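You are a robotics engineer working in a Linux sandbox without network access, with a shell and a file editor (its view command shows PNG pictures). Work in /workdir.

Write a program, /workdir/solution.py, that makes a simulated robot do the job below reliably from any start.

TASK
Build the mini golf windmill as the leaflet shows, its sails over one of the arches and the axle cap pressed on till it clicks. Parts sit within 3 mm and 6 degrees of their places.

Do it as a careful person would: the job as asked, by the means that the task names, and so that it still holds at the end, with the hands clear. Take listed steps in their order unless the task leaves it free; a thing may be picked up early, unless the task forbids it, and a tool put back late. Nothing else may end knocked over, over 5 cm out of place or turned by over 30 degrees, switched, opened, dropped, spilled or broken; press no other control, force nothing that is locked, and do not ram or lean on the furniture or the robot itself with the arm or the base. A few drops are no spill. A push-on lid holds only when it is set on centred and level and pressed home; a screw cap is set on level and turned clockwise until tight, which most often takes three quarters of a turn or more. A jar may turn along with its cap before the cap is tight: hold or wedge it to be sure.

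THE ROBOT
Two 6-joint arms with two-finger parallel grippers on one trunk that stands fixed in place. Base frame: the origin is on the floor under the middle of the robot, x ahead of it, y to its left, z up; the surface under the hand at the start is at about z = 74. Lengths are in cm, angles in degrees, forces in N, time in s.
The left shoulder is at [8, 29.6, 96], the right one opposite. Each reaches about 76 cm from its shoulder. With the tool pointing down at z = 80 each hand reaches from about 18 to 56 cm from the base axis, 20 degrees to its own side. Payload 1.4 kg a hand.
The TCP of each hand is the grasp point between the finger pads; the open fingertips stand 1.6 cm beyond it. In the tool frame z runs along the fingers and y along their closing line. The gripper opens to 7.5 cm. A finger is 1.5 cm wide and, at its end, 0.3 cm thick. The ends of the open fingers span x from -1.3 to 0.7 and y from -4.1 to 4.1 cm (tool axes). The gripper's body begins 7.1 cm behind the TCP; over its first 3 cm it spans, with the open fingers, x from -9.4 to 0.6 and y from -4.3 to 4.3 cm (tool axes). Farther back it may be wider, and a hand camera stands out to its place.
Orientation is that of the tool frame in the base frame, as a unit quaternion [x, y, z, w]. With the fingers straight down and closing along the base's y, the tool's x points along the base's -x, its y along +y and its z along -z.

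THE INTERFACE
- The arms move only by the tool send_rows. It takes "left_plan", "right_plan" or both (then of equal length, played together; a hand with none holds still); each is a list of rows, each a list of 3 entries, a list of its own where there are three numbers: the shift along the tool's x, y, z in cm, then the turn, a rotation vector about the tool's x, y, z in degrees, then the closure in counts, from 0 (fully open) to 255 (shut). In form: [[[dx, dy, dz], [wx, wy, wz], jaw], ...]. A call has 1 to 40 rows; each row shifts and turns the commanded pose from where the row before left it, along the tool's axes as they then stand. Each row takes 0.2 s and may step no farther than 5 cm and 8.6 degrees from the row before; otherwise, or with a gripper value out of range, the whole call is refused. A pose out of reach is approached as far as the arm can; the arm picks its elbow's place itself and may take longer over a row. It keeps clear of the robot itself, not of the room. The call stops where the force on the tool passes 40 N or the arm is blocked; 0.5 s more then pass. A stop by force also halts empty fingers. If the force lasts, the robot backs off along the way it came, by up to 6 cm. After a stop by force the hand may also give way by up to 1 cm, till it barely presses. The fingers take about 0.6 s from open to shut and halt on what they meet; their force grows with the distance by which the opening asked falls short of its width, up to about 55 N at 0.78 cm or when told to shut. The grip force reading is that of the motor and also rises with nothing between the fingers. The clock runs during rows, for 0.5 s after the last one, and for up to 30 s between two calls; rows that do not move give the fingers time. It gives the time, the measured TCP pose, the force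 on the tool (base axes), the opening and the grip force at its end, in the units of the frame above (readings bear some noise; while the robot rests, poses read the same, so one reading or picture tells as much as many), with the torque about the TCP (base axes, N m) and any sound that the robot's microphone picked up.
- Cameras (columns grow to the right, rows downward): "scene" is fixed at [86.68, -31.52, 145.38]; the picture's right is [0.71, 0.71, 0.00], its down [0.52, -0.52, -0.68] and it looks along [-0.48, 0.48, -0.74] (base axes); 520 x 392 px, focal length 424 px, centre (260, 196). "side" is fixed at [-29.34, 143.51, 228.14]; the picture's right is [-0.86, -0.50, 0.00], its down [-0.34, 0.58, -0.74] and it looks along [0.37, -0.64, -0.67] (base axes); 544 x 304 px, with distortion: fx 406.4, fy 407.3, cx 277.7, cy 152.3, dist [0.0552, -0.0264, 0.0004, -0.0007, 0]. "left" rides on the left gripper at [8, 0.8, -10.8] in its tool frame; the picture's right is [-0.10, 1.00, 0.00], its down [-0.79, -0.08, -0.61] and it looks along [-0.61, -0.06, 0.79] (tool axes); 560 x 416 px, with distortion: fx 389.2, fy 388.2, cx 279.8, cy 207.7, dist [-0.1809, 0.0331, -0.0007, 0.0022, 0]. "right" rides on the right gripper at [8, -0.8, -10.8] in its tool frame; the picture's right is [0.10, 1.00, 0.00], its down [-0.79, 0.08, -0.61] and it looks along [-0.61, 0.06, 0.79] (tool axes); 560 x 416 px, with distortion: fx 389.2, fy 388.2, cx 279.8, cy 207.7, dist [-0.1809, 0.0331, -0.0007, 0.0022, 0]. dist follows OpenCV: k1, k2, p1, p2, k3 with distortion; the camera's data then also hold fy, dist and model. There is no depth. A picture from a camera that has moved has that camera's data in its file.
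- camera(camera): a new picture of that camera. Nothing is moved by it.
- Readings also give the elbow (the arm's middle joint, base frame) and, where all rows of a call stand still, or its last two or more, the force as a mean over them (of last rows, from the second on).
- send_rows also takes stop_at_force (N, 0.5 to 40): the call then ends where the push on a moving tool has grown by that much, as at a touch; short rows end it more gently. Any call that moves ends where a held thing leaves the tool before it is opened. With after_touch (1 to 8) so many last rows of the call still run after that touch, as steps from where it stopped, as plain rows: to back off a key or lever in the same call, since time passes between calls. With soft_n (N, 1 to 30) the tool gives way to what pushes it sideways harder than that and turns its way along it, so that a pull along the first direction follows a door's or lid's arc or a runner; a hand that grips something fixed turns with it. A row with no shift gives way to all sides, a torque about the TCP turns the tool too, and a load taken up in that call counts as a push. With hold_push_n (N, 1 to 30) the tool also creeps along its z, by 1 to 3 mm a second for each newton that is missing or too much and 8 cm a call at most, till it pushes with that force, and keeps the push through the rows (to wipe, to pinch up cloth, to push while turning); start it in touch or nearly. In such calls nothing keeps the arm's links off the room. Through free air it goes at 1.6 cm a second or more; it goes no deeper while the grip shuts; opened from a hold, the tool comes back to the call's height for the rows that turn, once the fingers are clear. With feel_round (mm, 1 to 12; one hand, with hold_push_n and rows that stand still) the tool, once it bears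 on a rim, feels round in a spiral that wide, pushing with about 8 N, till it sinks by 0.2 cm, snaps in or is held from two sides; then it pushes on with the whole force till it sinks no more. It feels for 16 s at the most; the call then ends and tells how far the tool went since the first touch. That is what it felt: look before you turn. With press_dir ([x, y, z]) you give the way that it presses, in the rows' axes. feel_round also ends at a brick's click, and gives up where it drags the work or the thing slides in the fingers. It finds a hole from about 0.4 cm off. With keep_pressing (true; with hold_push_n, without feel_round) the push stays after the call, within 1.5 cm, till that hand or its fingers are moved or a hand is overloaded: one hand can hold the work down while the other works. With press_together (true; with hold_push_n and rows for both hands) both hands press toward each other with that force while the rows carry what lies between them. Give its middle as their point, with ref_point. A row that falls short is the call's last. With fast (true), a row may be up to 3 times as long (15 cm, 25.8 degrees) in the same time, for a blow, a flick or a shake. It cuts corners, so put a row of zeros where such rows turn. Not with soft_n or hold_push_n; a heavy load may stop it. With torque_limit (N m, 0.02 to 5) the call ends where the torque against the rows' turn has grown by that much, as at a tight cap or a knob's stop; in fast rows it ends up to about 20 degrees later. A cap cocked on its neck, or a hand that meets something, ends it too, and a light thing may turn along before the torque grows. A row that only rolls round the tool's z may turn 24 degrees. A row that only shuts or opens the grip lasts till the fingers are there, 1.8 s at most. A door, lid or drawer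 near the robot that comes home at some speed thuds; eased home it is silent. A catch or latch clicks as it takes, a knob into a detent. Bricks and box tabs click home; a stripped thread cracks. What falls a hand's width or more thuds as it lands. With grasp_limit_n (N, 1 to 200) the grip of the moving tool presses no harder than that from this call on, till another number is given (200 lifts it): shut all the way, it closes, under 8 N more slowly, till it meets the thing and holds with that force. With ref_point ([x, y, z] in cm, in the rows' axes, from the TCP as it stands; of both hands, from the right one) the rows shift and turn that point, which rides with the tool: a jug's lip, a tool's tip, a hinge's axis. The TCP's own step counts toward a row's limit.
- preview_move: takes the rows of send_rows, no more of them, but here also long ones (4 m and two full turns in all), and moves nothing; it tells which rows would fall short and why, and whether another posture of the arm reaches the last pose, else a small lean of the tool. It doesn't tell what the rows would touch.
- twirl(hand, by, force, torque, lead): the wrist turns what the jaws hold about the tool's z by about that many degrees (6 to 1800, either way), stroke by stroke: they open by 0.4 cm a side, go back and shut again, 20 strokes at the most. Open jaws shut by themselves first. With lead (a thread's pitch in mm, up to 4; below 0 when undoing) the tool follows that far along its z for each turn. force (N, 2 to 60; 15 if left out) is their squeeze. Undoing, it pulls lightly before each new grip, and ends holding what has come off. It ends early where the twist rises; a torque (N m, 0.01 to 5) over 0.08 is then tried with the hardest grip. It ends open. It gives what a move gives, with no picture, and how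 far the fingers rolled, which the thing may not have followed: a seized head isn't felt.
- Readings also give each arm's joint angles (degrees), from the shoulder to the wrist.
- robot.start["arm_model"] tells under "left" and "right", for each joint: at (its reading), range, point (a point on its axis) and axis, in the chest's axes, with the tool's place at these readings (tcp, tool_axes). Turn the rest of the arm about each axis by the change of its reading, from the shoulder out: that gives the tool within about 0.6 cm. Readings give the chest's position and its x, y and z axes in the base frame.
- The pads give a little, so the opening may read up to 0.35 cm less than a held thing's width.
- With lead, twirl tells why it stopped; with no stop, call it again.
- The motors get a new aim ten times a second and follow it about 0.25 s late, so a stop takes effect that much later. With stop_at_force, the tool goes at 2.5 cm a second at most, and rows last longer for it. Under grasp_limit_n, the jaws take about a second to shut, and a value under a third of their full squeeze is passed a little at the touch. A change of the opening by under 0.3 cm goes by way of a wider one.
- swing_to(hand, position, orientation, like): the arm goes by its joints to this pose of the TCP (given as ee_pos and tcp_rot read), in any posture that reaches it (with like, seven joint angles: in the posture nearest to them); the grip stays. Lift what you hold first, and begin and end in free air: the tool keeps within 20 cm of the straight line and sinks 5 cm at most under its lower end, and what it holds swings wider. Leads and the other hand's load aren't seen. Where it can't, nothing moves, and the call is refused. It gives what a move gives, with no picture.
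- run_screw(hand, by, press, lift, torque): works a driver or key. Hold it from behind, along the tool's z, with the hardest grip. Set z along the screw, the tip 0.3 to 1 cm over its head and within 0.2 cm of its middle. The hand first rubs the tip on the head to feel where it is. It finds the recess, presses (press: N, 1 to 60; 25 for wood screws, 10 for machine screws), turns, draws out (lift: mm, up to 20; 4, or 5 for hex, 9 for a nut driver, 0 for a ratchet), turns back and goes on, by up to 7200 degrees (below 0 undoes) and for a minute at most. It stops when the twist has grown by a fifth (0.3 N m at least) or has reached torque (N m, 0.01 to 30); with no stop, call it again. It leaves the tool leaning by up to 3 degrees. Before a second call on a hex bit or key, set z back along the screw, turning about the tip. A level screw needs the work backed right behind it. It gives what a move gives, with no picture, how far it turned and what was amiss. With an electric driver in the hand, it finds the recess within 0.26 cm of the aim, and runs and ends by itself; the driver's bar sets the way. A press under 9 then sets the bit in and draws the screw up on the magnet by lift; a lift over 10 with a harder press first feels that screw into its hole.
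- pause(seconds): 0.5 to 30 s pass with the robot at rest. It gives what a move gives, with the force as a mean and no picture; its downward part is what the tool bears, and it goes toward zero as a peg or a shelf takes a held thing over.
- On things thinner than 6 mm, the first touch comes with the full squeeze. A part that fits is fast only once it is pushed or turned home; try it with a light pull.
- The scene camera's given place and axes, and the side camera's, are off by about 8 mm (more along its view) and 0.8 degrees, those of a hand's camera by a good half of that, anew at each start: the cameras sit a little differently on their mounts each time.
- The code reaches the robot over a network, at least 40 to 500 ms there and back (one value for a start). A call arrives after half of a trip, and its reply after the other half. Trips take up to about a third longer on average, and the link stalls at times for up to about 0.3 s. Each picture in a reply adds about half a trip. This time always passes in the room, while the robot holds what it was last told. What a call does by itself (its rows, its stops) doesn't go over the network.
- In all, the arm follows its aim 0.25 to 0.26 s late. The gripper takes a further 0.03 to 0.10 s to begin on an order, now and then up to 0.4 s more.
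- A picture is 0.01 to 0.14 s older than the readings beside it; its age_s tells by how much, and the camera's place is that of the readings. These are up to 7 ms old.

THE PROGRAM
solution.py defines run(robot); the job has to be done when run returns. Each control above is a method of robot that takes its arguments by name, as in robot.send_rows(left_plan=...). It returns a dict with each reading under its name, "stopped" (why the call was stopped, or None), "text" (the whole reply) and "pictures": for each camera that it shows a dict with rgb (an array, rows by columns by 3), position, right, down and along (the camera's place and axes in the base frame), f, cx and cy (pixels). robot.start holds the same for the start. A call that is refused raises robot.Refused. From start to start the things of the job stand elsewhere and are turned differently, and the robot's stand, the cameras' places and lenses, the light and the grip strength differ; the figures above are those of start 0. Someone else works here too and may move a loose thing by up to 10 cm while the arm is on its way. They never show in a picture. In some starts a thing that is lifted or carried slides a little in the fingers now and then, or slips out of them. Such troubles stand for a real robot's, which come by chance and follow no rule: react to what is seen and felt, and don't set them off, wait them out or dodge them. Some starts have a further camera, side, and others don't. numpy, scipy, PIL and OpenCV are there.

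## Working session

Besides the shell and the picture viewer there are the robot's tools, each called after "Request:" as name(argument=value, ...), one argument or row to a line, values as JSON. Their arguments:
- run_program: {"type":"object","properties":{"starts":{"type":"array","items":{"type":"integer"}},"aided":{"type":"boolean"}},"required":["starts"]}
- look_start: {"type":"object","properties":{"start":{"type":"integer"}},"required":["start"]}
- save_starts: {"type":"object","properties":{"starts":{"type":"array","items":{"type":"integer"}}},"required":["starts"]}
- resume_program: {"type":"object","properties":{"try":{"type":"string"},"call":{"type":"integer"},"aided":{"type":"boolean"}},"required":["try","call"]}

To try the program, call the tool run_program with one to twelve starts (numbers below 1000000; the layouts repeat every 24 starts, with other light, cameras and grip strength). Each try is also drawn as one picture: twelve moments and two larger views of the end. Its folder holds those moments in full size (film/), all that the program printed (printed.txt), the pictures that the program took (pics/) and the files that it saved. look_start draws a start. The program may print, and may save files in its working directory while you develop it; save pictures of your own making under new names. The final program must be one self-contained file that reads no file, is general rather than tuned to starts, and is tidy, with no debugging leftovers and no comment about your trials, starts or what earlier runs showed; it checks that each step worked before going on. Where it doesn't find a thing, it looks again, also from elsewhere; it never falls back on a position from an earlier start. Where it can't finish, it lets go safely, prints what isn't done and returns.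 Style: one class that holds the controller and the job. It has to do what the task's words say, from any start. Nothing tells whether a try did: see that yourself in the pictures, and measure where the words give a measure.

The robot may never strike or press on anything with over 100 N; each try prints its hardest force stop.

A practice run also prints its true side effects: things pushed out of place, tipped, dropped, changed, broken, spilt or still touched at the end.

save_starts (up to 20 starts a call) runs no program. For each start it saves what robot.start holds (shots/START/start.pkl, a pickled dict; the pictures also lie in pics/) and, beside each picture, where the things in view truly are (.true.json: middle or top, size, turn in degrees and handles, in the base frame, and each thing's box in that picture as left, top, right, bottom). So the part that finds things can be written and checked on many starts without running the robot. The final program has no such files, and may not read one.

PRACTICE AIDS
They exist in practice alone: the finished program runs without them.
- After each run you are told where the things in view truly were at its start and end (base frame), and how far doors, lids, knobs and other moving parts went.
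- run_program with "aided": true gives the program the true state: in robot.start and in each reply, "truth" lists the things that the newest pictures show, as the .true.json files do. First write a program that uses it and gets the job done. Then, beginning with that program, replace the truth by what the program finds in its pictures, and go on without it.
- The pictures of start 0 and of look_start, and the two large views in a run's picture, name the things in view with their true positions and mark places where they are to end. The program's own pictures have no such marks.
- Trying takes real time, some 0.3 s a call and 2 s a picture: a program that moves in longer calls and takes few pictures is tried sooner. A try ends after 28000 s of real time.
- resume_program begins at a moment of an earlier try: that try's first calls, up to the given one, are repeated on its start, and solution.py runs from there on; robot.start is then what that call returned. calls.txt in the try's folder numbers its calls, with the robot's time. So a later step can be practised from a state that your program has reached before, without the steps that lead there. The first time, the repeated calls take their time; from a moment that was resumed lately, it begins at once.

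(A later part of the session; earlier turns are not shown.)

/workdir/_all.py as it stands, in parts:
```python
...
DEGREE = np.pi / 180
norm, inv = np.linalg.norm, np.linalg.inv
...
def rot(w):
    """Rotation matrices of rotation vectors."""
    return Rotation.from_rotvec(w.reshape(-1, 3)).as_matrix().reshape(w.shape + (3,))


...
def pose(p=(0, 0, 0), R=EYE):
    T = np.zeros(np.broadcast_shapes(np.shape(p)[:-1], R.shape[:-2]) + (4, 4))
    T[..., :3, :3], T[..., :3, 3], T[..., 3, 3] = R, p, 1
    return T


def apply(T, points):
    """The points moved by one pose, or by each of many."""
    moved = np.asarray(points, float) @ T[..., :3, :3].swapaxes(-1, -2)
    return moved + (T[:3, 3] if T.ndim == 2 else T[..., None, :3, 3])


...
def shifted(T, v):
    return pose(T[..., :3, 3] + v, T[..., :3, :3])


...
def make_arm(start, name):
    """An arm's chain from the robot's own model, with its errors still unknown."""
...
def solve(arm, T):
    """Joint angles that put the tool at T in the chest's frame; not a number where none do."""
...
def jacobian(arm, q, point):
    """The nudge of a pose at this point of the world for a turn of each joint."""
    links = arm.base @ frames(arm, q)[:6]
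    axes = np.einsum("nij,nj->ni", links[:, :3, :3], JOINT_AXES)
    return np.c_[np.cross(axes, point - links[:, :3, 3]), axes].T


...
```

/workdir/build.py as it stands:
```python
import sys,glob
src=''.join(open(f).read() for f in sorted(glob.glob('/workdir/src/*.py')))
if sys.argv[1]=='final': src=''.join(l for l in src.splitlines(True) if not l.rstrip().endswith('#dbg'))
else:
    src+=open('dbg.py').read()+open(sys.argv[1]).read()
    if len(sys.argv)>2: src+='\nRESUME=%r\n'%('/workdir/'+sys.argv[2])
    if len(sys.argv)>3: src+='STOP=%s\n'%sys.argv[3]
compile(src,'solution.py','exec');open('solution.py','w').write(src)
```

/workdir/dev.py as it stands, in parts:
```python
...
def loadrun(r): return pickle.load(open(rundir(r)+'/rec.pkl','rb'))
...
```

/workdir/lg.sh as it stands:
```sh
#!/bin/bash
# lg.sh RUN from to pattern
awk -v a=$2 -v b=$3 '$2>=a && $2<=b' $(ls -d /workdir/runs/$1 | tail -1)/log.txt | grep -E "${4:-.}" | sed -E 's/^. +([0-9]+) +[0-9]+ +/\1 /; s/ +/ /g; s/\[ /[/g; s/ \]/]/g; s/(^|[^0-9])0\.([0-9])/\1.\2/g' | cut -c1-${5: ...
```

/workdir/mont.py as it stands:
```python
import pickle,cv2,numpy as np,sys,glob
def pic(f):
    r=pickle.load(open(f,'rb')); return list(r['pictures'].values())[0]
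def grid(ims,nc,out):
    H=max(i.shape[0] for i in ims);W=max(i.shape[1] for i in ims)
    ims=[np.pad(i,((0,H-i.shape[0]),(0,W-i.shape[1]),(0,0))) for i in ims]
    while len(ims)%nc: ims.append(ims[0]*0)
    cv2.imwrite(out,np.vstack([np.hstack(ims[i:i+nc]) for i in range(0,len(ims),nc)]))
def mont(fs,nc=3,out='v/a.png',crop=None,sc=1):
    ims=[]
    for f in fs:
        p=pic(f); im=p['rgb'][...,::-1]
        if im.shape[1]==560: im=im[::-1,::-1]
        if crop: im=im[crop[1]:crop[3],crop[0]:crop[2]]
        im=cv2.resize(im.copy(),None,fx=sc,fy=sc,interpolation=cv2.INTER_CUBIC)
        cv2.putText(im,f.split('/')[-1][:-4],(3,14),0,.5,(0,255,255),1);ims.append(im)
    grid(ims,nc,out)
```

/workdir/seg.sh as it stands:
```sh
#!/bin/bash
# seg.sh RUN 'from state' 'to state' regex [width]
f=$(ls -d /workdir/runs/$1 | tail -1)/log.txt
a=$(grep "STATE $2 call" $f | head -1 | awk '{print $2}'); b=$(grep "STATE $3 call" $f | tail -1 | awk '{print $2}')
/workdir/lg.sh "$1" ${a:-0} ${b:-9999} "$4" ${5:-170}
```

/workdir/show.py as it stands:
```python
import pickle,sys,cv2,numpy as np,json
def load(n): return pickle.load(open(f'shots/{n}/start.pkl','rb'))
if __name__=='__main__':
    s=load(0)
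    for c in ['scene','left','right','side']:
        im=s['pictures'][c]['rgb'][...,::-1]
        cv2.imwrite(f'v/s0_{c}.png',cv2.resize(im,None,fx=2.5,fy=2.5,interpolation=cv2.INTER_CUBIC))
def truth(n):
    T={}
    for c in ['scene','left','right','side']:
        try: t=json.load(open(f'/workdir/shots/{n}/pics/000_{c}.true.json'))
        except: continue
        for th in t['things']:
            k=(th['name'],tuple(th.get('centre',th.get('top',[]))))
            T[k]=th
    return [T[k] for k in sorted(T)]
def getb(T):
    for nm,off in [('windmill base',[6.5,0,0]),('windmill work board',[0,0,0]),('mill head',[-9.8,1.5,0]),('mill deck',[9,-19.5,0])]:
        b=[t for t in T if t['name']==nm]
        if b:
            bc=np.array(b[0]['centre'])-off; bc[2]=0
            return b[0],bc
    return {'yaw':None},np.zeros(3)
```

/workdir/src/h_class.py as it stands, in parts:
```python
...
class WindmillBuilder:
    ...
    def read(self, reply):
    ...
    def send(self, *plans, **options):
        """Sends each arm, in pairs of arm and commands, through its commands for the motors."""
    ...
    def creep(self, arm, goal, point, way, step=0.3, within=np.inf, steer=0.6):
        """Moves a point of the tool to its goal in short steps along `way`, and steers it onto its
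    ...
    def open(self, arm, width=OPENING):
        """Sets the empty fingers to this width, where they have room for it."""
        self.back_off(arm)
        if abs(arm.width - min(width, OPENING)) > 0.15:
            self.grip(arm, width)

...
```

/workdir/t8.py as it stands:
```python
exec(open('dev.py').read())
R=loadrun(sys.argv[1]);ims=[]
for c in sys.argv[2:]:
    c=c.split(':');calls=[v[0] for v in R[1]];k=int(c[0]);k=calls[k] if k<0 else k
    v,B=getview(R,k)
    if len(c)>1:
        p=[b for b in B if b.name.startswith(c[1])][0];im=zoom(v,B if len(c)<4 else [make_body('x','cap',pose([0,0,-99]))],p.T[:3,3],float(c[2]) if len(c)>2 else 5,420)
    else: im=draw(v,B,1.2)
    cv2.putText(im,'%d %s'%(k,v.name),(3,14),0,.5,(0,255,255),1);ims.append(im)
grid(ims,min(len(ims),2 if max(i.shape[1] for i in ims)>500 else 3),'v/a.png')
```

```bash
cd /workdir && ./seg.sh 026_start73 'head done' 'sails done' 'STATE|measure|STRAI|RETRY|TROUBLE|sits|RESULT|gripped|plan|observer|travel|confirm' 175
```

```text
547 sits head .94/239 [.02 .09 .59] 
547 RESULT head [.02 .09 .59] 
547 STATE head done call 547 t 614.5
548 plan spacer left .43 = .07 + .36 best .07 .25 [0. 0. .51] [-.5 0. -.87]
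548 plan spacer right .52 = .11 + .41 best .05 .29 [0. 0. .06] [-.34 0. -.94]
549 travel right 2 14 [-10. -5. 100. 62. 0. 0.] [-2.23 -23.83 28.26]
552 travel left 2 18 [-61.15 51.6 75.52 24.62 7.29 11.92] [-7.03 -6.38 5.34]
555 confirm spacer .99/58 [-6.94 -6.74 1.46] 
562 confirm spacer 1.00/60 [-6.91 -6.78 1.42] 
567 gripped 2.32 8.3 [.02 -.03 -.01 .32 .19 .09]
569 travel left 2 25 [-73.55 32.09 123.49 -53.38 -45.55 94.2] [-4.39 -.02 21.67]
572 travel right 1 18 [-3.23 -4.57 107.19 66.1 -44.41 77.07] [-3.88 -5.48 32.52]
573 observer right [-.32 -.27 .91] side [.02 -.35 .94]
573 STATE spacer call 573 t 657.3
576 measure spacer .97/60 .97/177 [-6.78 .27 .27 -.03 .84 -.49] slid [.42 -0. -.38 .32 -.79 .11] on [6.66 .1 19.51] 
584 measure spacer .97/63 .98/191 [-5.33 -.16 .02 -.01 .22 -.32] slid [-.01 -.01 .02 -.06 -.05 -.03] on [6.66 .09 19.51] 
591 measure spacer .98/63 .99/190 [-4.86 -.2 -.06 -.01 .27 -.41] slid [-.01 -0. -.01 .03 -.01 -.06] on [6.66 .09 19.51] 
596 measure spacer .97/62 1.00/188 [-4.04 -.16 -.06 .01 -.26 -.56] slid [-0. .02 .01 -.06 -.04 -.01] on [6.67 .07 19.5] 
596 STRAIGHTEN spacer -2.6406671555894556
603 measure spacer .95/62 .99/199 [-4. -.12 -.11 -0. .1 -.02] slid [-.04 -.02 .03 -.13 -.01 -.09] on [6.66 .17 19.55] 
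603 STRAIGHTEN spacer -1.9238297224817253
607 measure spacer .97/62 .99/201 [-4. -.01 -.14 -.03 .44 1.43] slid [.02 .01 0. -.05 -.02 -.08] on [6.64 .19 19.56] 
618 measure spacer .97/34 .21/226 [.01 .03 .91 .01 -1. .21] slid [.02 .15 -.1 .01 .22 .08] on [6.64 .19 19.56] 
621 measure spacer .98/54 .38/227 [.06 .02 .87 .01 -.95 .25] slid [.02 .13 -.06 .05 .24 .04] on [6.64 .19 19.56] 
621 TROUBLE the spacer or its seat isn't seen where it should be
621 STATE trouble 621 call 621 t 694.0
623 travel right 1 6 [10.15 -2.33 94.87 72.36 -26.06 102.62] [-2.66 -2.04 33.74]
624 observer right [-.18 -.01 .98] side [.41 -.01 .91]
624 STATE spacer again call 624 t 699.0
627 measure spacer .98/59 .23/209 [.08 .02 .85 .01 -1.06 .15] slid [.02 .13 -.07 -.09 .17 .06] on [6.64 .19 19.56] 
630 measure spacer 1.00/47 .30/228 [.11 0. .8 .01 -1.05 .22] slid [.01 .08 -.03 -.33 .25 -.41] on [6.64 .19 19.56] 
630 TROUBLE the spacer or its seat isn't seen where it should be
630 STATE trouble 630 call 630 t 702.1
632 travel right 1 4 [4.46 3.86 94.85 73.41 -34.58 88.] [-1.9 -3.2 32.1]
633 observer right [-.15 -.12 .98] side [-.09 .2 .98]
633 STATE spacer again call 633 t 706.8
636 measure spacer .93/39 .18/219 [.08 -.01 .87 .01 -1.11 .14] slid [.02 .12 -.06 -.11 .18 .12] on [6.64 .19 19.56] 
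639 measure spacer .99/56 .35/220 [.09 -0. .85 .01 -1.15 .22] slid [.03 .11 -.05 -.15 .26 .1] on [6.64 .19 19.56] 
639 TROUBLE the spacer or its seat isn't seen where it should be
639 STATE trouble 639 call 639 t 709.8
644 travel left 2 37 [10. -5. 100. 62. 0. 0.] [-3.12 46.27 28.61]
646 travel right 1 5 [-7.55 2.05 102.54 68.8 -45.82 68.56] [-1.91 -7.73 31.87]
650 travel right 1 9 [20.69 -22.46 116.59 53.99 -14.02 79.21] [-8.84 -1.16 30.95]
654 travel right 1 6 [20.81 -5.85 103.34 58.63 -12.01 97.89] [-2.93 .69 30.39]
657 plan spacer left .30 = .05 + .25 best .03 .24 [0. 0. .13] [-.5 0. -.87]
657 plan spacer right .34 = .05 + .29 best .03 .29 [0. 0. .18] [-.64 0. -.77]
658 travel right 1 15 [-10. -5. 100. 62. 0. 0.] [-2.28 -23.87 28.36]
661 travel left 2 25 [-62.9 17.11 112.48 -4.65 -39.29 -57.33] [-2.71 .36 21.64]
664 confirm spacer .98/36 [.91 .11 21.42] 
671 confirm spacer 1.00/42 [.91 .11 21.42] 
675 gripped 2.21 13.5 [-.01 .09 -.02 -.29 -.28 .02]
676 travel right 1 21 [-5. -25.87 135.93 40.68 -51.96 -89.91] [-5.24 -10.63 24.53]
677 observer right [-.17 -.97 .15] side [-.23 .73 .64]
677 STATE spacer again call 677 t 769.0
680 measure spacer .99/47 .99/156 [-2.31 -.04 .02 -.02 -2.1 -.67] slid [.07 0. -.05 .05 -.69 .09] on [6.59 .03 19.52] 
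690 measure spacer .93/50 .98/160 [-.03 .04 -.06 -0. -.27 -.02] slid [-.02 .01 .02 -.09 .84 -0.] on [6.72 -.01 19.57] 
695 sits spacer 1.00/58 [.09 .07 .26] 
695 RESULT spacer [.09 .07 .26] 
695 STATE spacer done call 695 t 783.6
696 plan sails left inf = inf + .82 best inf .13 [0. 0. 1.59] [0. 0. -1.]
696 plan sails right .31 = .11 + .20 best .01 .20 [0. 0. 1.43] [-.27 -.42 -.87]
697 travel left 2 24 [10. -5. 100. 62. 0. 0.] [-3.1 46.27 28.64]
700 travel right 2 20 [27.65 25.04 135.38 29.35 28.14 -71.42] [-6.55 -18.72 5.32]
703 confirm sails 1.00/224 [-6.52 -18.99 .68] 
709 confirm sails 1.00/225 [-6.51 -18.98 .71] 
713 gripped 2.71 14.3 [-0. .02 .04 .18 .07 -.31]
715 travel right 2 26 [54.75 -7.62 130.91 18.89 50.64 30.75] [-4.62 .27 21.86]
718 travel left 1 18 [-27.49 -8.77 117.7 33.03 38.67 36.46] [-6.14 18. 26.56]
719 observer left [-.21 .96 .17] side [.01 .63 -.78]
719 STATE sails call 719 t 826.9
722 measure sails .93/355 .92/76 [-5.06 .01 -.22 .02 1.64 .53] slid [-.07 0. -.04 1.72 .37 -3.52] on [6.55 -0. 19.56] 
730 measure sails .92/364 .97/75 [-3.79 .08 -.04 0. .08 0.] slid [.01 .04 -.02 -.13 -.04 -.05] on [6.55 -.02 19.55] 
740 measure sails .91/363 .95/76 [-3.14 .05 -.01 -0. -.23 -.29] slid [-0. -.03 .01 .1 -.01 .07] on [6.56 -.03 19.54] 
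745 measure sails .92/357 .95/68 [-2.95 -0. -.08 -.01 -1.07 -1.05] slid [.05 -.04 -.1 .02 -.08 .12] on [6.99 -.07 19.6] 
745 RETRY sails 3.0 [2.94 .11 1.5]
754 measure sails .92/362 .96/73 [-4.03 -.07 -.03 0. 1.12 -.26] slid [-.07 -0. .13 .05 .16 -.1] on [6.67 -.06 19.55] 
755 travel left 1 9 [-30.59 .97 113.97 25.12 40.53 71.1] [-1.13 13.78 25.47]
756 observer left [.13 .97 .19] side [.47 .43 -.78]
756 STATE sails again call 756 t 856.1
759 measure sails .93/350 .99/92 [-3.98 -.06 .01 0. .84 -.09] slid [-.01 .01 -.01 -.02 -.25 .05] on [6.62 -.04 19.57] 
764 measure sails .91/344 .99/93 [-3.73 -.02 .15 0. .66 -.31] slid [.02 .07 -.06 -.22 -.04 -.05] on [6.64 -.03 19.56] 
772 measure sails .91/331 .99/98 [-3.21 .12 -.13 0. .95 -0.] slid [.02 -.01 .03 .02 -.04 -.03] on [6.66 -.05 19.55] 
780 measure sails .92/331 .99/96 [-3.17 -.01 .04 0. .89 .14] slid [-.03 -.04 .01 -.02 -.09 -.01] on [6.67 -.06 19.55] 
785 measure sails .93/327 1.00/91 [-2.38 -.06 0. -.01 .45 -1.56] slid [.01 .02 -.03 .04 .05 .07] on [6.68 -.07 19.55] 
795 measure sails .93/290 1.00/96 [-.04 -0. -.05 0. -.22 .07] slid [0. -.02 -0. -.02 .04 .03] on [6.79 -.09 19.55] 
800 sits sails .97/295 [.07 .08 .26] 
800 RESULT sails [.07 .08 .26] 
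800 STATE sails done call 800 t 889.8
```

```bash
cd /workdir && ./lg.sh 026_start73 596 618 'creep|look' 175; python3 t8.py 026_start73 617:head:9 618:head:9
```

```text
596 look left .99 of 476 [0. .01 .02 -.14 0. -.1] #595
596 look right .96 of 432 [-0. -.02 0. -.01 .03 .03] #596
596 creep [-.01 .3 0. 0. .03 -2.64] lag [.07 -.12 .19 -0. -.31 -.37] [-1.4 1.4 2.2]
597 creep [0. .26 -0. .12 -.01 -2.54] lag [.08 -0. .18 .21 -.32 -.2] [.9 -1.6 1.]
598 creep [-.04 .19 -.07 .03 .12 -2.52] lag [.04 .08 .11 .22 -.15 -.12] [.6 -2.4 -1.6]
599 creep [-.04 .08 -.02 -.19 .18 -2.51] lag [.04 .09 .12 .12 -.05 -.07] [-.1 -2.8 -.3]
600 creep [-.04 .05 -.03 -.19 .18 -2.51] lag [.04 .11 .1 .17 -.03 -.05] [1.7 -2.8 -2.2]
603 look left .99 of 476 [-.03 -.07 -.04 .08 -.09 -.11] #602
603 look right .93 of 443 [.01 -.05 .02 .02 .06 0.] #603
603 creep [-0. .22 0. .02 .02 -1.92] lag [.04 .1 .1 .17 -.04 -.05] [-.1 -2.6 -1.7]
604 creep [.04 .03 .03 -.28 .05 -1.96] lag [.09 .05 .13 -.05 .01 -.03] [1. -2.9 -1.6]
607 look left .98 of 482 [.01 -.02 -.03 -.05 -.02 -.04] #606
607 look right .93 of 441 [0. -.02 .02 .01 .04 .03] #607
607 creep [4.1 .01 .14 .03 -.44 -1.43] lag [.09 .04 .13 -.05 .01 -.03] [.3 -3.2 -.7]
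608 creep [3.01 -.14 -.06 .59 -.49 -1.3] lag [.03 -.09 -.03 .51 -.24 -.46] [-1.1 .7 .4]
609 creep [2.24 -.15 -.2 .38 -.29 -.63] lag [.02 -.12 -.19 .55 -.24 -.31] [-1.9 3.2 2.8]
610 creep [1.7 -.07 -.31 .34 .19 -.39] lag [.05 -.07 -.37 .71 .13 -.32] [-2.8 2.9 2.4]
611 creep [1.35 -.04 -.44 .34 .62 -.23] lag [.13 -.05 -.6 .95 .68 -.32] [-2.8 3. 3.2]
612 creep [.99 .01 -.59 .58 .79 .08] lag [.11 -.02 -.89 1.46 1.17 -.09] [-3.1 2.6 1.8]
613 creep [.65 .04 -.63 .66 .84 -.09] lag [.07 .03 -.91 1.18 1.04 -.21] [-2.3 2.6 2.7]
614 creep [.37 .02 -.68 .95 .84 -.28] lag [.09 .01 -.92 1.34 1.01 -.37] [-3.5 1.7 3.5]
615 creep [.02 -.01 -.75 1.05 .92 .02] lag [.04 -.01 -.95 1.39 1.1 -.06] [-3.2 2.1 4.4]
618 look left .33 of 400 [-.04 -.03 .1 -.25 .02 -.01] #617
618 look right .61 of 325 [0. .03 -.02 -.02 .01 .01] #618
```

View /workdir/v/a.png

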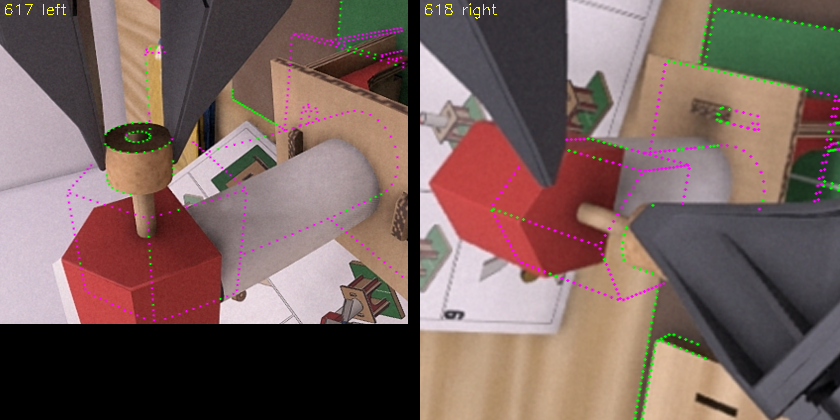

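```bash
cd /workdir && grep -h TROUBLE runs/026_start73/log.txt | head -1; n=$(grep TROUBLE runs/026_start73/log.txt | head -1 | awk '{print $2}'); ./lg.sh 026_start73 $((n-6)) $((n+6)) 'STATE|measure|RETRY|TROUBLE|sits|RESULT|gripped|plan|observer|travel|confirm' 150; echo; ./seg.sh 026_start76 'cap' 'cap done' 'STATE|measure|STRAI|RETRY|TROUBLE|sits|RESULT|gripped|observer|touch' 150
```

```text
1  284    36 TROUBLE the left arm has no free way
281 gripped .6 30.2 [.06 .04 0. -.25 .24 -.19]
283 travel right 2 16 [25.88 25.1 83.76 63.18 -16.79 -62.4] [3.33 -.32 19.03]
284 TROUBLE the left arm has no free way
284 STATE trouble 284 call 284 t 337.3
286 travel right 1 3 [25.88 25.1 83.76 63.18 -16.79 -62.4] [3.33 -.32 19.03]
288 travel left 1 23 [-24.17 36.2 91.01 37.13 50.26 71.08] [4.98 13.44 12.69]
289 observer left [.18 .97 .18] side [-.81 -.54 -.23]
289 STATE second arched wall again call 289 t 347.7

753 observer right [-.2 -.96 .19] side [-.02 .79 .61]
753 STATE cap call 753 t 901.0
756 measure cap .71/57 .85/89 [-3.08 -.63 .08 .03 -.85 -1.7] slid [-.08 -.05 -.03 -.11 -1.22 -.14] on [6.73 .09 19.53] 
764 measure cap .80/59 .89/80 [-1.74 .13 -.08 -.03 .66 1.3] slid [.07 .04 -.04 -.64 1.48 -.1] on [6.74 .14 19.53] 
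774 measure cap .81/59 .91/75 [-1.12 -.1 -.01 -.03 .95 2.52] slid [.01 .01 -.02 -.77 .36 0.] on [6.75 .13 19.54] 
780 measure cap .88/59 .88/78 [-1.04 -.02 -.65 .12 -1.61 1.95] slid [-.01 -.02 -.01 -.18 -.2 -.11] on [7.28 .11 19.65] 
780 RETRY cap 1.0 [1.02 .69 2.53]
789 measure cap .83/58 .87/82 [-1.43 -.09 .36 -.04 1.94 .28] slid [.05 0. .13 .49 .09 -.03] on [6.53 .14 19.56] 
791 observer right [.15 -.97 .18] side [-.4 .87 .29]
791 STATE cap again call 791 t 934.6
794 measure cap .74/61 .91/81 [-1.49 -.09 .38 -.04 2.31 .27] slid [0. -0. -.11 .14 .06 -.01] on [6.49 .14 19.54] 
797 measure cap .75/61 .89/81 [-1.49 -.08 .39 -.04 1.92 .29] slid [-.01 0. -.01 -.29 -.27 .02] on [6.46 .14 19.53] 
805 measure cap .77/62 .93/79 [-1.33 -.18 .06 -.05 2.66 .84] slid [-.02 -.01 -.07 -.16 .18 .12] on [6.47 .17 19.52] 
812 measure cap .80/62 .90/82 [-1.27 -.07 -.09 -.06 3.03 1.69] slid [.02 0. 0. -.47 .7 .1] on [6.47 .18 19.52] 
818 measure cap .83/61 .83/86 [-1.1 .09 -.69 .06 -2.25 .41] slid [-.02 .02 0. .49 -.56 -.05] on [7.07 .17 19.61] 
818 RETRY cap 1.0 [1.05 .76 2.28]
826 measure cap .79/61 .85/89 [-1.58 .19 .57 -.06 2.97 -.44] slid [.02 -0. .15 -0. .13 .1] on [6.57 .14 19.54] 
829 measure cap .76/61 .84/89 [-1.59 .19 .58 -.07 3.05 -.58] slid [0. -.02 -.05 .07 -.16 -.03] on [6.54 .14 19.52] 
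833 measure cap .73/61 .87/88 [-1.92 -.04 .13 0. -.17 -.53] slid [-.04 .01 .01 .11 -1.03 .04] on [6.53 .14 19.52] 
846 measure cap .77/62 .87/88 [-1.38 -.09 -.05 -0. .08 .87] slid [.02 -.01 -.07 -.23 .74 .07] on [6.54 .14 19.52] 
851 measure cap .76/60 .90/84 [-.53 -.04 0. 0. -.19 -.07] slid [-.01 .01 -.01 .37 -.23 0.] on [6.61 .15 19.52] 
851 touch head right .5559459217303144 [.17 .97 -.17]
880 sits cap .96/33 [-.18 .1 1.68] 
880 RESULT cap [-.18 .1 1.68] 
880 STATE cap done call 880 t 1021.1
```

```bash
cd /workdir && ./lg.sh 026_start76 764 800 'creep' 175; python3 t8.py 026_start76 773:cap:3.5 774:cap:3.5 779:cap:3.5 780:cap:3.5
```

```text
764 creep [.49 -.18 .08 .03 -.66 -1.3] lag [.04 -.14 -.21 -.31 .43 -.31] [-2.5 2.5 1.]
765 creep [.35 -.08 .03 .19 -.66 -1.31] lag [.06 -.14 -.21 -.24 .36 -.4] [-.9 .1 -.5]
766 creep [.23 -.03 .11 .2 -1.02 -1.24] lag [.09 -.14 -.12 -.27 -.02 -.37] [-1.2 .4 -.8]
767 creep [.1 -.05 .03 .22 -.99 -1.06] lag [.1 -.18 -.13 -.32 -.04 -.21] [-.7 1. -1.2]
768 creep [.1 .06 -.04 .36 -.91 -1.05] lag [.16 -.1 -.19 -.21 .01 -.21] [-.5 1.9 .8]
769 creep [.07 .05 -.04 .38 -.98 -1.06] lag [.19 -.08 -.21 -.16 -.03 -.21] [-1.6 1.5 -1.]
770 creep [-.06 .03 -.08 .36 -.91 -1.05] lag [.1 -.07 -.28 -.15 .07 -.17] [-3.1 2.6 1.2]
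771 creep [-.16 0. 0. .31 -.97 -1.15] lag [0. -.07 -.24 -.15 .05 -.26] [-1.2 2.3 .7]
774 creep [.72 .09 .01 .03 -.95 -2.52] lag [-.01 -.07 -.24 -.15 .05 -.25] [-2.3 1.9 1.5]
775 creep [.29 -.02 .48 .02 -.86 -2.] lag [.01 -.12 .23 -.14 -.24 -.71] [-.9 1.5 1.7]
776 creep [.16 -.07 .38 .13 -.8 -1.9] lag [.17 -.17 .32 -.21 -.34 -.62] [-2.1 1.5 -.4]
777 creep [-.02 -.05 .26 .37 -.67 -1.79] lag [.15 -.17 .35 -.12 -.34 -.52] [-2.3 .8 -.1]
780 creep [-1.46 -.07 .74 -.12 1.61 -1.95] lag [.14 -.17 .34 -.1 -.26 -.5] [-1.8 1. 0.]
781 creep [-1.27 .03 .26 .14 1.78 -1.34] lag [-.03 -.08 .17 -.2 .3 -.64] [2.1 -2.9 -1.7]
782 creep [-.99 -.06 .01 .17 1.32 -.8] lag [-.07 -.13 .06 -.26 .42 -.55] [1.8 -1.8 -2.6]
783 creep [-.63 -.09 .07 .12 .67 -.22] lag [-.01 -.17 .12 -.26 .31 -.29] [2.5 -1.1 -3.4]
784 creep [-.46 .02 .02 -.13 .38 -.05] lag [-.14 -.1 .11 -.51 .25 -.24] [1.4 -1.8 -2.1]
785 creep [-.14 .03 -.01 -.2 .33 .18] lag [-.12 -.08 .1 -.58 .19 .02] [3.1 -2.4 -1.8]
786 creep [-.01 .05 -.01 -.27 .31 .26] lag [-.13 -.04 .09 -.65 .19 .11] [2.3 -2.8 -1.6]
794 creep [-.21 .06 -.38 .04 -2.31 -.27] lag [-.08 -.01 .12 -.64 .14 .27] [.5 -1.2 -2.3]
797 creep [.24 .06 -.39 .04 -1.92 -.29] lag [-.07 -.01 .12 -.64 .14 .27] [1.5 -1.2 -1.7]
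798 creep [.19 -.05 -.33 -.06 -1.97 -.38] lag [.02 -.09 .01 -.57 .23 .19] [-1.1 2.3 1.]
799 creep [.02 .01 -.38 .28 -2.01 -.56] lag [-.03 -.06 -.2 -.08 .33 -.01] [-1.3 2.3 .4]
800 creep [.01 -.08 -.31 .21 -2.14 -.67] lag [-.03 -.15 -.29 -.01 .32 -.13] [.5 -.8 .8]
```

View /workdir/v/a.png

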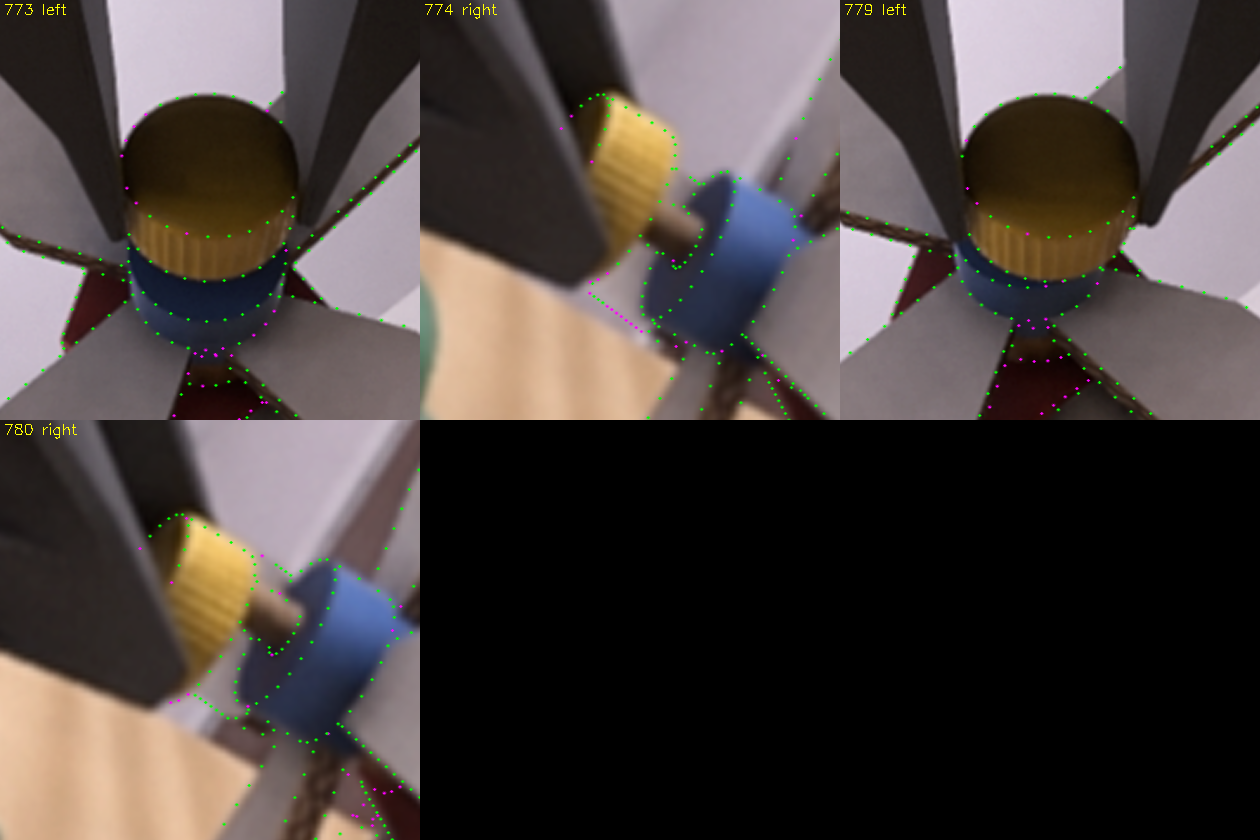

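```bash
cd /workdir && cat t10.py; ./lg.sh 026_start76 757 790 'send' 100 | sed 's/ F .*//' | head -40
```

```text
exec(open('dev.py').read())
R=loadrun(sys.argv[1])[0];side=sys.argv[2];arm=make_arm(R[0][2],side)
cmd=None;q0=None
for i,(k,kw,r) in enumerate(R):
    if isinstance(r,str):continue
    if k=='swing_to' and kw['hand']==side: cmd=inv(arm.chest)@pose(kw['position'],Rotation.from_quat(kw['orientation']).as_matrix())
    if k=='send_rows':
        for row in kw.get(side+'_plan',[]): cmd=cmd@pose(row[0],rot(np.radians(row[1])))
    if int(sys.argv[3])<=i<=int(sys.argv[4]):
        if side+'_ee_pos' in r: T=pose(r[side+'_ee_pos'],Rotation.from_quat(r[side+'_tcp_rot']).as_matrix())
        elif side in r.get('pictures',{}): T=camera_pose(r['pictures'][side])@inv(arm.told_mount)
        else: continue
        q=solve(arm,inv(arm.chest)@T)/DEGREE
        if q0 is None:q0=q;print(q0)
        print(i,k[:4],r.get('t'),solve(arm,cmd)/DEGREE-q0,q-q0)
757 send left 1 lag [.08 .33 .03 -.09 -.39 -.02]
758 send left 1 lag [.07 .08 -.4 1.52 -.38 -.52]
759 send left 1 lag [.02 .19 -.26 1.05 -.07 -.95]
760 send left 1 lag [.04 -.01 -.23 1.06 .22 -.94]
761 send left 1 lag [0. .05 -.15 .84 .32 -.88]
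765 send left 1 lag [.07 .07 -.11 .64 .48 -.71]
766 send left 1 lag [.07 .27 -.09 -.22 .45 -.24]
767 send left 1 lag [.01 .43 -.28 -.21 .22 -.27]
768 send left 1 lag [.15 .47 -.23 -.22 .37 -.22]
769 send left 1 lag [.2 .57 -.21 -.42 .41 -.1]
770 send left 1 lag [.11 .52 -.09 -.33 .28 -.22]
771 send left 1 lag [0. .34 .13 -.39 .26 -.21]
775 send left 1 lag [.06 -.37 .28 -.33 .77 .18]
776 send left 1 lag [.18 -.21 -.15 -.2 .79 .22]
777 send left 1 lag [.12 -.22 -.23 -.1 .64 .3]
781 send left 1 lag [.09 -.8 .22 1.04 .74 -.55]
782 send left 1 lag [-0. -.66 .12 1.16 .56 -.72]
783 send left 1 lag [-.05 -.45 -.24 1.15 .26 -.6]
784 send left 1 lag [-.14 -.61 .12 .86 .13 -.79]
785 send left 1 lag [-.16 -.45 -.01 .77 -.15 -.82]
786 send left 1 lag [-.16 -.47 .03 .74 -.24 -.89]
```

```bash
cd /workdir && cat > t18.py <<'EOF'
exec(open('dev.py').read())
import glob
D=[]
for run in sys.argv[1:]:
  for d in glob.glob('runs/'+run):
    R=loadrun(d[5:])[0]
    for side in('left','right'):
        arm=make_arm(R[0][2],side);cmd=None;q=None
        for i,(k,kw,r) in enumerate(R):
            if isinstance(r,str):continue
            c0=cmd;n=0
            if k=='swing_to' and kw['hand']==side: cmd=inv(arm.chest)@pose(kw['position'],Rotation.from_quat(kw['orientation']).as_matrix())
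            if k=='send_rows':
                for row in kw.get(side+'_plan',[]): cmd=cmd@pose(row[0],rot(np.radians(row[1])));n+=1
            if side+'_ee_pos' in r:
                q0=q;q=solve(arm,inv(arm.chest)@pose(r[side+'_ee_pos'],Rotation.from_quat(r[side+'_tcp_rot']).as_matrix()))/DEGREE
                if n and c0 is not None: D.append((n,solve(arm,c0)/DEGREE,solve(arm,cmd)/DEGREE,q0,q))
n=np.array([d[0] for d in D]);c0,c1,q0,q1=(np.array([d[i] for d in D]) for i in(1,2,3,4))
for j in range(5):
  for nn in ((1,1),(2,3),(4,9)):
    s='j%d n%s '%(j,nn)
    for lo,hi in((.03,.1),(.1,.2),(.2,.4),(.4,.7),(.7,1.2),(1.2,2.5),(2.5,9)):
        ch=(c1-c0)[:,j];m=(n>=nn[0])&(n<=nn[1])&(abs(ch)>lo)&(abs(ch)<hi)
        if m.sum()>8:
            lag=((c1-q1)[:,j]*np.sign(ch))[m];dl=((q1-q0)[:,j]-ch)[m]*np.sign(ch[m])
            s+='| %.1f: lag %.2f±%.2f err %.2f±%.2f '%(hi,lag.mean(),lag.std(),dl.mean(),dl.std())
    print(s.replace('0.','.'))
EOF
python3 t18.py '026*'
```

```text
j0 n(1, 1) | .1: lag .03±.09 err .00±.06 | .2: lag .06±.09 err -.01±.08 | .4: lag .05±.09 err -.01±.10 | .7: lag .07±.10 err -.01±.12 | 1.2: lag .09±.11 err .00±.14 
j0 n(2, 3) | .1: lag .04±.08 err .01±.08 | .2: lag .19±.18 err -.05±.09 | .4: lag .23±.25 err -.04±.11 | .7: lag .05±.15 err -.17±.26 | 1.2: lag .09±.12 err -.12±.20 
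j0 n(4, 9) | .1: lag -.01±.09 err -.01±.10 | .2: lag .01±.06 err .04±.06 | 9.0: lag .07±.08 err -.08±.09 
j1 n(1, 1) | .1: lag .12±.21 err -.03±.11 | .2: lag .16±.20 err -.03±.15 | .4: lag .22±.18 err -.03±.18 | .7: lag .28±.16 err -.03±.18 | 1.2: lag .46±.21 err -.12±.26 
j1 n(2, 3) | .1: lag -.00±.16 err .00±.10 | .2: lag .05±.09 err -.14±.13 | .4: lag .21±.18 err -.01±.21 | .7: lag .24±.15 err -.02±.16 | 1.2: lag .23±.15 err -.03±.18 | 2.5: lag .24±.15 err -.12±.34 
j1 n(4, 9) | 2.5: lag .23±.28 err -.35±.31 | 9.0: lag .33±.19 err -.45±.26 
j2 n(1, 1) | .1: lag .06±.28 err .00±.22 | .2: lag .13±.31 err -.01±.27 | .4: lag .15±.33 err -.01±.28 | .7: lag .16±.36 err -.01±.33 | 1.2: lag .25±.44 err -.05±.42 | 2.5: lag .34±.43 err -.08±.51 
j2 n(2, 3) | .1: lag .12±.23 err .00±.21 | .2: lag .11±.26 err -.03±.26 | .4: lag .08±.22 err -.09±.23 | .7: lag .13±.29 err -.01±.31 | 1.2: lag .16±.33 err .01±.34 | 2.5: lag .21±.27 err -.09±.36 
j2 n(4, 9) | .1: lag -.03±.17 err -.00±.33 | 2.5: lag .03±.21 err -.07±.28 | 9.0: lag .18±.34 err -.18±.35 
j3 n(1, 1) | .1: lag .16±.58 err -.01±.24 | .2: lag .50±.50 err -.01±.23 | .4: lag .61±.47 err -.04±.25 | .7: lag .68±.40 err -.05±.28 | 1.2: lag .76±.41 err -.16±.40 | 2.5: lag .95±.39 err -.26±.48 
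j3 n(2, 3) | .2: lag 1.01±.65 err -.26±.20 | .4: lag 1.15±1.12 err -.40±.30 | .7: lag .87±1.60 err -.43±.41 | 1.2: lag 1.02±1.25 err -.17±.45 | 2.5: lag .69±.33 err -.13±.46 | 9.0: lag .54±.70 err -1.24±1.82 
j3 n(4, 9) | 2.5: lag .57±.45 err -.65±.61 | 9.0: lag .69±.35 err -.90±.51 
j4 n(1, 1) | .1: lag .13±.37 err -.02±.11 | .2: lag .27±.34 err -.05±.15 | .4: lag .34±.32 err -.11±.18 | .7: lag .44±.22 err -.09±.23 | 1.2: lag .60±.16 err -.10±.36 
j4 n(2, 3) | .1: lag .23±.37 err -.04±.10 | .2: lag .40±.36 err -.03±.17 | .4: lag .70±.60 err -.12±.25 | .7: lag .98±1.08 err -.29±.25 | 1.2: lag 1.73±1.84 err -.41±.37 | 2.5: lag .28±.39 err -.46±.62 
j4 n(4, 9) | .1: lag -.00±.26 err .01±.09 | .7: lag .05±.33 err -.26±.43 | 9.0: lag .73±.12 err -.93±.33 
```

```bash
cd /workdir && cat > m6.py <<'EOF'
def main(b):
    arm = b.arms["left"]; way = X; point = apply(arm.grip, arm.held.tip)
    home = shifted(arm.tool, 0.5 * X)
    for n, per in ((1, .45), (4, .45), (8, .9), (16, .9), (2, .2)):
        out = []
        for rep in range(5):
            b.creep(arm, shifted(home, -0.9 * X + b.rng.normal(0, .1, 3)), point, -X, step=0.5)
            b.creep(arm, home, point, X, step=0.15, within=0.05)
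            p0 = apply(arm.tool, point); worst = np.zeros(3)
            for k in range(int(round(.9 / per))):
                J = jacobian(arm, arm.q, apply(arm.tool, point))
                change = np.linalg.solve(J, np.r_[way * per, 0, 0, 0])
                b.send(arm, np.linspace(arm.command, arm.command + change, 1 + n)[1:])
                d = apply(arm.tool, point) - p0
                if norm(d[1:]) > norm(worst[1:]): worst = d
            out.append(worst[1:])
        print(n, per, change[:4] / DEGREE, *out)
STOP = 0
EOF
python3 build.py m6.py runs/026_start76/state_cap.pkl
```

```text
(no output)
```

Request:
resume_program(
  try="026_start76",
  call=753,
)

```text
start 76: the program ran to its end; ended at 1323 s after 390 calls; force stops 0; side effects: mill cap is still touched; picture: runs/027_start76/film.png
truly, at the start (base frame, cm): plain mill wall middle [57.0, 27.0, 80.0], turned 0.0 degrees; arched mill wall middle [38.5, 24.0, 78.7], turned -90.0 degrees; plain mill wall middle [57.0, 21.0, 80.0], turned 0.0 degrees; arched mill wall middle [44.5, 24.0, 78.7], turned -90.0 degrees; mill deck middle [58.0, -15.5, 76.0], turned -90.0 degrees; tower tube middle [40.5, 13.5, 79.1], turned -90.0 degrees; mill head middle [39.2, 5.5, 78.9], turned -90.0 degrees; cork spacer middle [33.6, -2.1, 75.3], turned -39.0 degrees; sail cross middle [42.5, -15.0, 75.5], turned -90.0 degrees; yellow axle cap middle [34.4, 19.2, 75.2], turned -161.0 degrees; windmill work board middle [49.0, 4.0, 75.5], turned -90.0 degrees; windmill base middle [55.5, 4.0, 75.5], turned -90.0 degrees; red t-shirt middle [45.2, -38.0, 76.2], its own corners (two of the hem, then the upper outer ends) [[40.1, -40.3, 74.3], [45.6, -37.4, 74.2], [48.4, -44.2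, 74.1], [40.8, -26.5, 74.1]], the middle of its top edge [49.7, -34.5, 74.2], 22% lying open; green long-sleeved shirt middle [48.1, 45.1, 76.6], its own corners (two of the hem, then the upper outer ends) [[43.5, 44.5, 74.3], [43.0, 48.9, 74.1], [50.6, 51.2, 75.6], [56.0, 41.5, 74.4]], the middle of its top edge [51.4, 54.9, 74.2], 17% lying open
truly, at the end (base frame, cm): plain mill wall middle [55.6, 7.8, 80.2], turned 0.0 degrees; arched mill wall middle [52.3, 4.0, 80.1], turned -90.0 degrees; plain mill wall middle [55.6, 0.2, 80.2], turned 0.0 degrees; arched mill wall middle [58.7, 4.0, 80.1], turned -90.0 degrees; mill deck middle [55.6, 4.1, 85.3], turned -90.0 degrees; tower tube middle [55.6, 4.0, 89.0], turned -44.0 degrees; mill head middle [53.4, 4.0, 95.3], turned -88.0 degrees; cork spacer middle [52.4, 3.9, 95.4], turned -88.0 degrees; sail cross middle [50.7, 3.9, 95.4], turned 92.0 degrees; yellow axle cap middle [47.1, 3.2, 95.7], turned 91.0 degrees; windmill work board middle [49.0, 4.0, 75.5], turned -90.0 degrees; windmill base middle [55.5, 4.0, 75.5], turned -90.0 degrees; windmill leaflet middle [77.0, 5.0, 87.3], turned -90.0 degrees; red t-shirt middle [45.2, -38.0, 76.2], its own corners (two of the hem, then the upper outer ends) [[40.1, -40.3, 74.3], [45.6, -37.4, 74.2], [48.4, -44.2, 74.1], [40.8, -26.5, 74.1]], the middle of its top edge [49.7, -34.5, 74.2], 22% lying open; folded t-shirt middle [71.1, -35.0, 77.1], turned -89.0 degrees; folded t-shirt middle [71.0, -35.8, 75.0], turned -91.0 degrees
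1 0.45 [ 0.54  0.42 -0.74  0.32] [-0.04  0.19] [0.02 0.24] [-0.02  0.18] [-0.05  0.16] [0.07 0.07]
4 0.45 [ 0.54  0.42 -0.74  0.32] [0.03 0.38] [0.05 0.32] [ 0.17 -0.01] [0.17 0.09] [-0.05  0.14]
8 0.9 [ 1.1   0.82 -1.45  0.62] [0.01 0.05] [-0.1   0.22] [0.09 0.07] [-0.02  0.14] [0.11 0.04]
16 0.9 [ 1.1   0.83 -1.45  0.61] [-0.04 -0.01] [0.12 0.05] [ 0.05 -0.02] [ 0.01 -0.06] [-0.05  0.06]
2 0.2 [ 0.24  0.19 -0.33  0.14] [-0.12  0.28] [0.03 0.19] [0.04 0.19] [0.24 0.14] [-0.05  0.2 ]
```

```bash
cd /workdir && ./seg.sh 026_start84 'tube done' 'spacer done' 'STATE|RETRY|TROUBLE|sits|RESULT|gripped|plan|observer|travel|confirm|MEET|^. +[0-9]+ +[0-9]+ end|short' 150
```

```text
561 sits tube .96/206 [-.01 .07 .66] 
561 RESULT tube [-.01 .07 .66] 
561 STATE tube done call 561 t 634.8
562 plan head left inf = inf + inf best .07 .12 [0. 0. 1.9] [0. 0. 1.]
562 plan head right inf = inf + inf best .10 .32 [0. 0. 1.9] [0. 0. 1.]
562 TROUBLE no hand can take the head to its place
562 STATE trouble 562 call 562 t 637.8
564 travel right 1 21 [-10. -5. 100. 62. 0. 0.] [1.93 -45.19 28.83]
566 travel left 1 19 [-57.69 8.32 110.22 64.25 -9.16 -96.03] [-14.87 -5.43 17.64]
570 travel left 2 17 [-61.47 -10.74 126.77 58.31 -10.34 -64.69] [-19.29 .46 18.39]
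574 travel left 1 18 [-54.8 -7.29 124.67 60.54 -12.47 31.5] [-12.57 7.15 19.45]
577 plan head left .92 = .07 + .84 best .07 .11 [0. 0. 1.9] [.17 0. -.98]
577 plan head right inf = inf + inf best .10 .32 [0. 0. 1.9] [0. 0. 1.]
579 travel left 1 17 [-39.56 10.32 122.35 40.56 -6.52 -40.21] [-7.72 1.47 11.88]
582 confirm head .95/129 [-7.45 1.53 3.13] 
592 confirm head .90/174 [-7.42 1.5 3.09] 
596 gripped 4.97 15.9 [.09 -.06 -.02 .78 .04 .03]
597 end head [.85]
598 travel left 2 16 [-27.82 34.73 55.12 82.42 -4.38 -28.59] [6.55 .17 26.16]
601 travel right 1 24 [31.18 8.23 109.48 22.16 -41.15 -71.46] [6.58 -10.73 24.28]
602 observer right [.14 -.97 .19] side [-.07 .87 .49]
602 STATE head again call 602 t 701.9
644 sits head .91/235 [.03 .07 .61] 
644 RESULT head [.03 .07 .61] 
644 STATE head done call 644 t 736.9
645 plan spacer left 1.43 = .60 + .43 best .60 .29 [0. 0. .06] [-.34 0. -.94]
645 plan spacer right 2.03 = 1.33 + .30 best 1.33 .27 [0. 0. .06] [-.34 0. -.94]
646 travel right 1 24 [-10. -5. 100. 62. 0. 0.] [1.92 -45.18 28.81]
648 TROUBLE the left arm has no free way
648 STATE trouble 648 call 648 t 748.3
651 travel left 2 16 [-40.08 1.67 121.49 68.9 7.15 -96.74] [-16.24 1.23 17.41]
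655 travel left 1 5 [-21.36 -4.83 125.89 70.98 17.14 -71.07] [-15.65 5.64 19.87]
659 travel left 1 23 [-31.43 -4.15 127.13 70.91 6.02 38.76] [-15.74 13.55 17.66]
662 plan spacer left 1.48 = .65 + .43 best .65 .29 [0. 0. .06] [-.34 0. -.94]
662 plan spacer right 1.68 = .98 + .30 best .98 .27 [0. 0. .06] [-.34 0. -.94]
663 TROUBLE the left arm has no free way
663 STATE trouble 663 call 663 t 772.5
666 travel left 1 22 [-19.33 -3.07 129.45 66.43 17.48 -68.37] [-15.52 6.25 17.88]
670 travel left 1 7 [-16.38 -12.8 134.73 64.65 18.88 -89.7] [-14.81 6.27 18.67]
674 travel left 1 31 [-44.1 -20.94 138.79 64.92 -1.02 52.64] [-16.72 13.94 17.]
674 left hand would fall short: row 18, 19, 20, 21, 22, 23, 24, 25, 26, 27, 28, 29, 30 (row 18: the arm would meet the robot's body; short by .4 cm an
674 plan spacer left 1.45 = .62 + .43 best .62 .29 [0. 0. .06] [-.34 0. -.94]
674 plan spacer right 1.99 = 1.29 + .30 best 1.29 .27 [0. 0. .06] [-.34 0. -.94]
676 travel left 2 17 [-24.57 27.65 129.4 41.8 10.22 -28.32] [-14.3 8.27 4.63]
679 confirm spacer .70/40 [-16.82 8.14 .91] 
687 confirm spacer .00/47 [-16.82 8.14 .91] 
691 gripped 2.28 13.9 [-.03 -.08 .03 .33 .06 -.22]
692 end spacer [.42]
692 TROUBLE the left arm has no free way
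692 STATE trouble 692 call 692 t 813.6
694 travel left 1 4 [-27.22 21.05 134.19 43. 10.97 -30.95] [-16.68 8.15 6.24]
694 left hand would fall short: row 4 (row 4: the arm would meet the robot's body; short by .5 cm and .0 degrees; no clear posture reaches the last po
694 TROUBLE the left arm can't go the planned way
694 STATE trouble 694 call 694 t 816.1
695 end spacer [.42]
695 TROUBLE the left arm has no free way
695 STATE trouble 695 call 695 t 818.5
696 end spacer [.42]
697 travel left 4 27 [-63.96 -7.29 138.92 7.36 -62.62 -29.15] [-4. .03 21.65]
699 travel right 1 15 [53.2 -37.2 137.34 27.19 -6.86 -5.4] [-11.77 -16.68 26.74]
700 observer right [-.49 -.86 .15] side [.49 .83 .28]
700 STATE spacer again call 700 t 831.6
740 sits spacer .97/51 [.09 .06 1.59] 
740 RESULT spacer [.09 .06 1.59] 
740 STATE spacer done call 740 t 866.2
```

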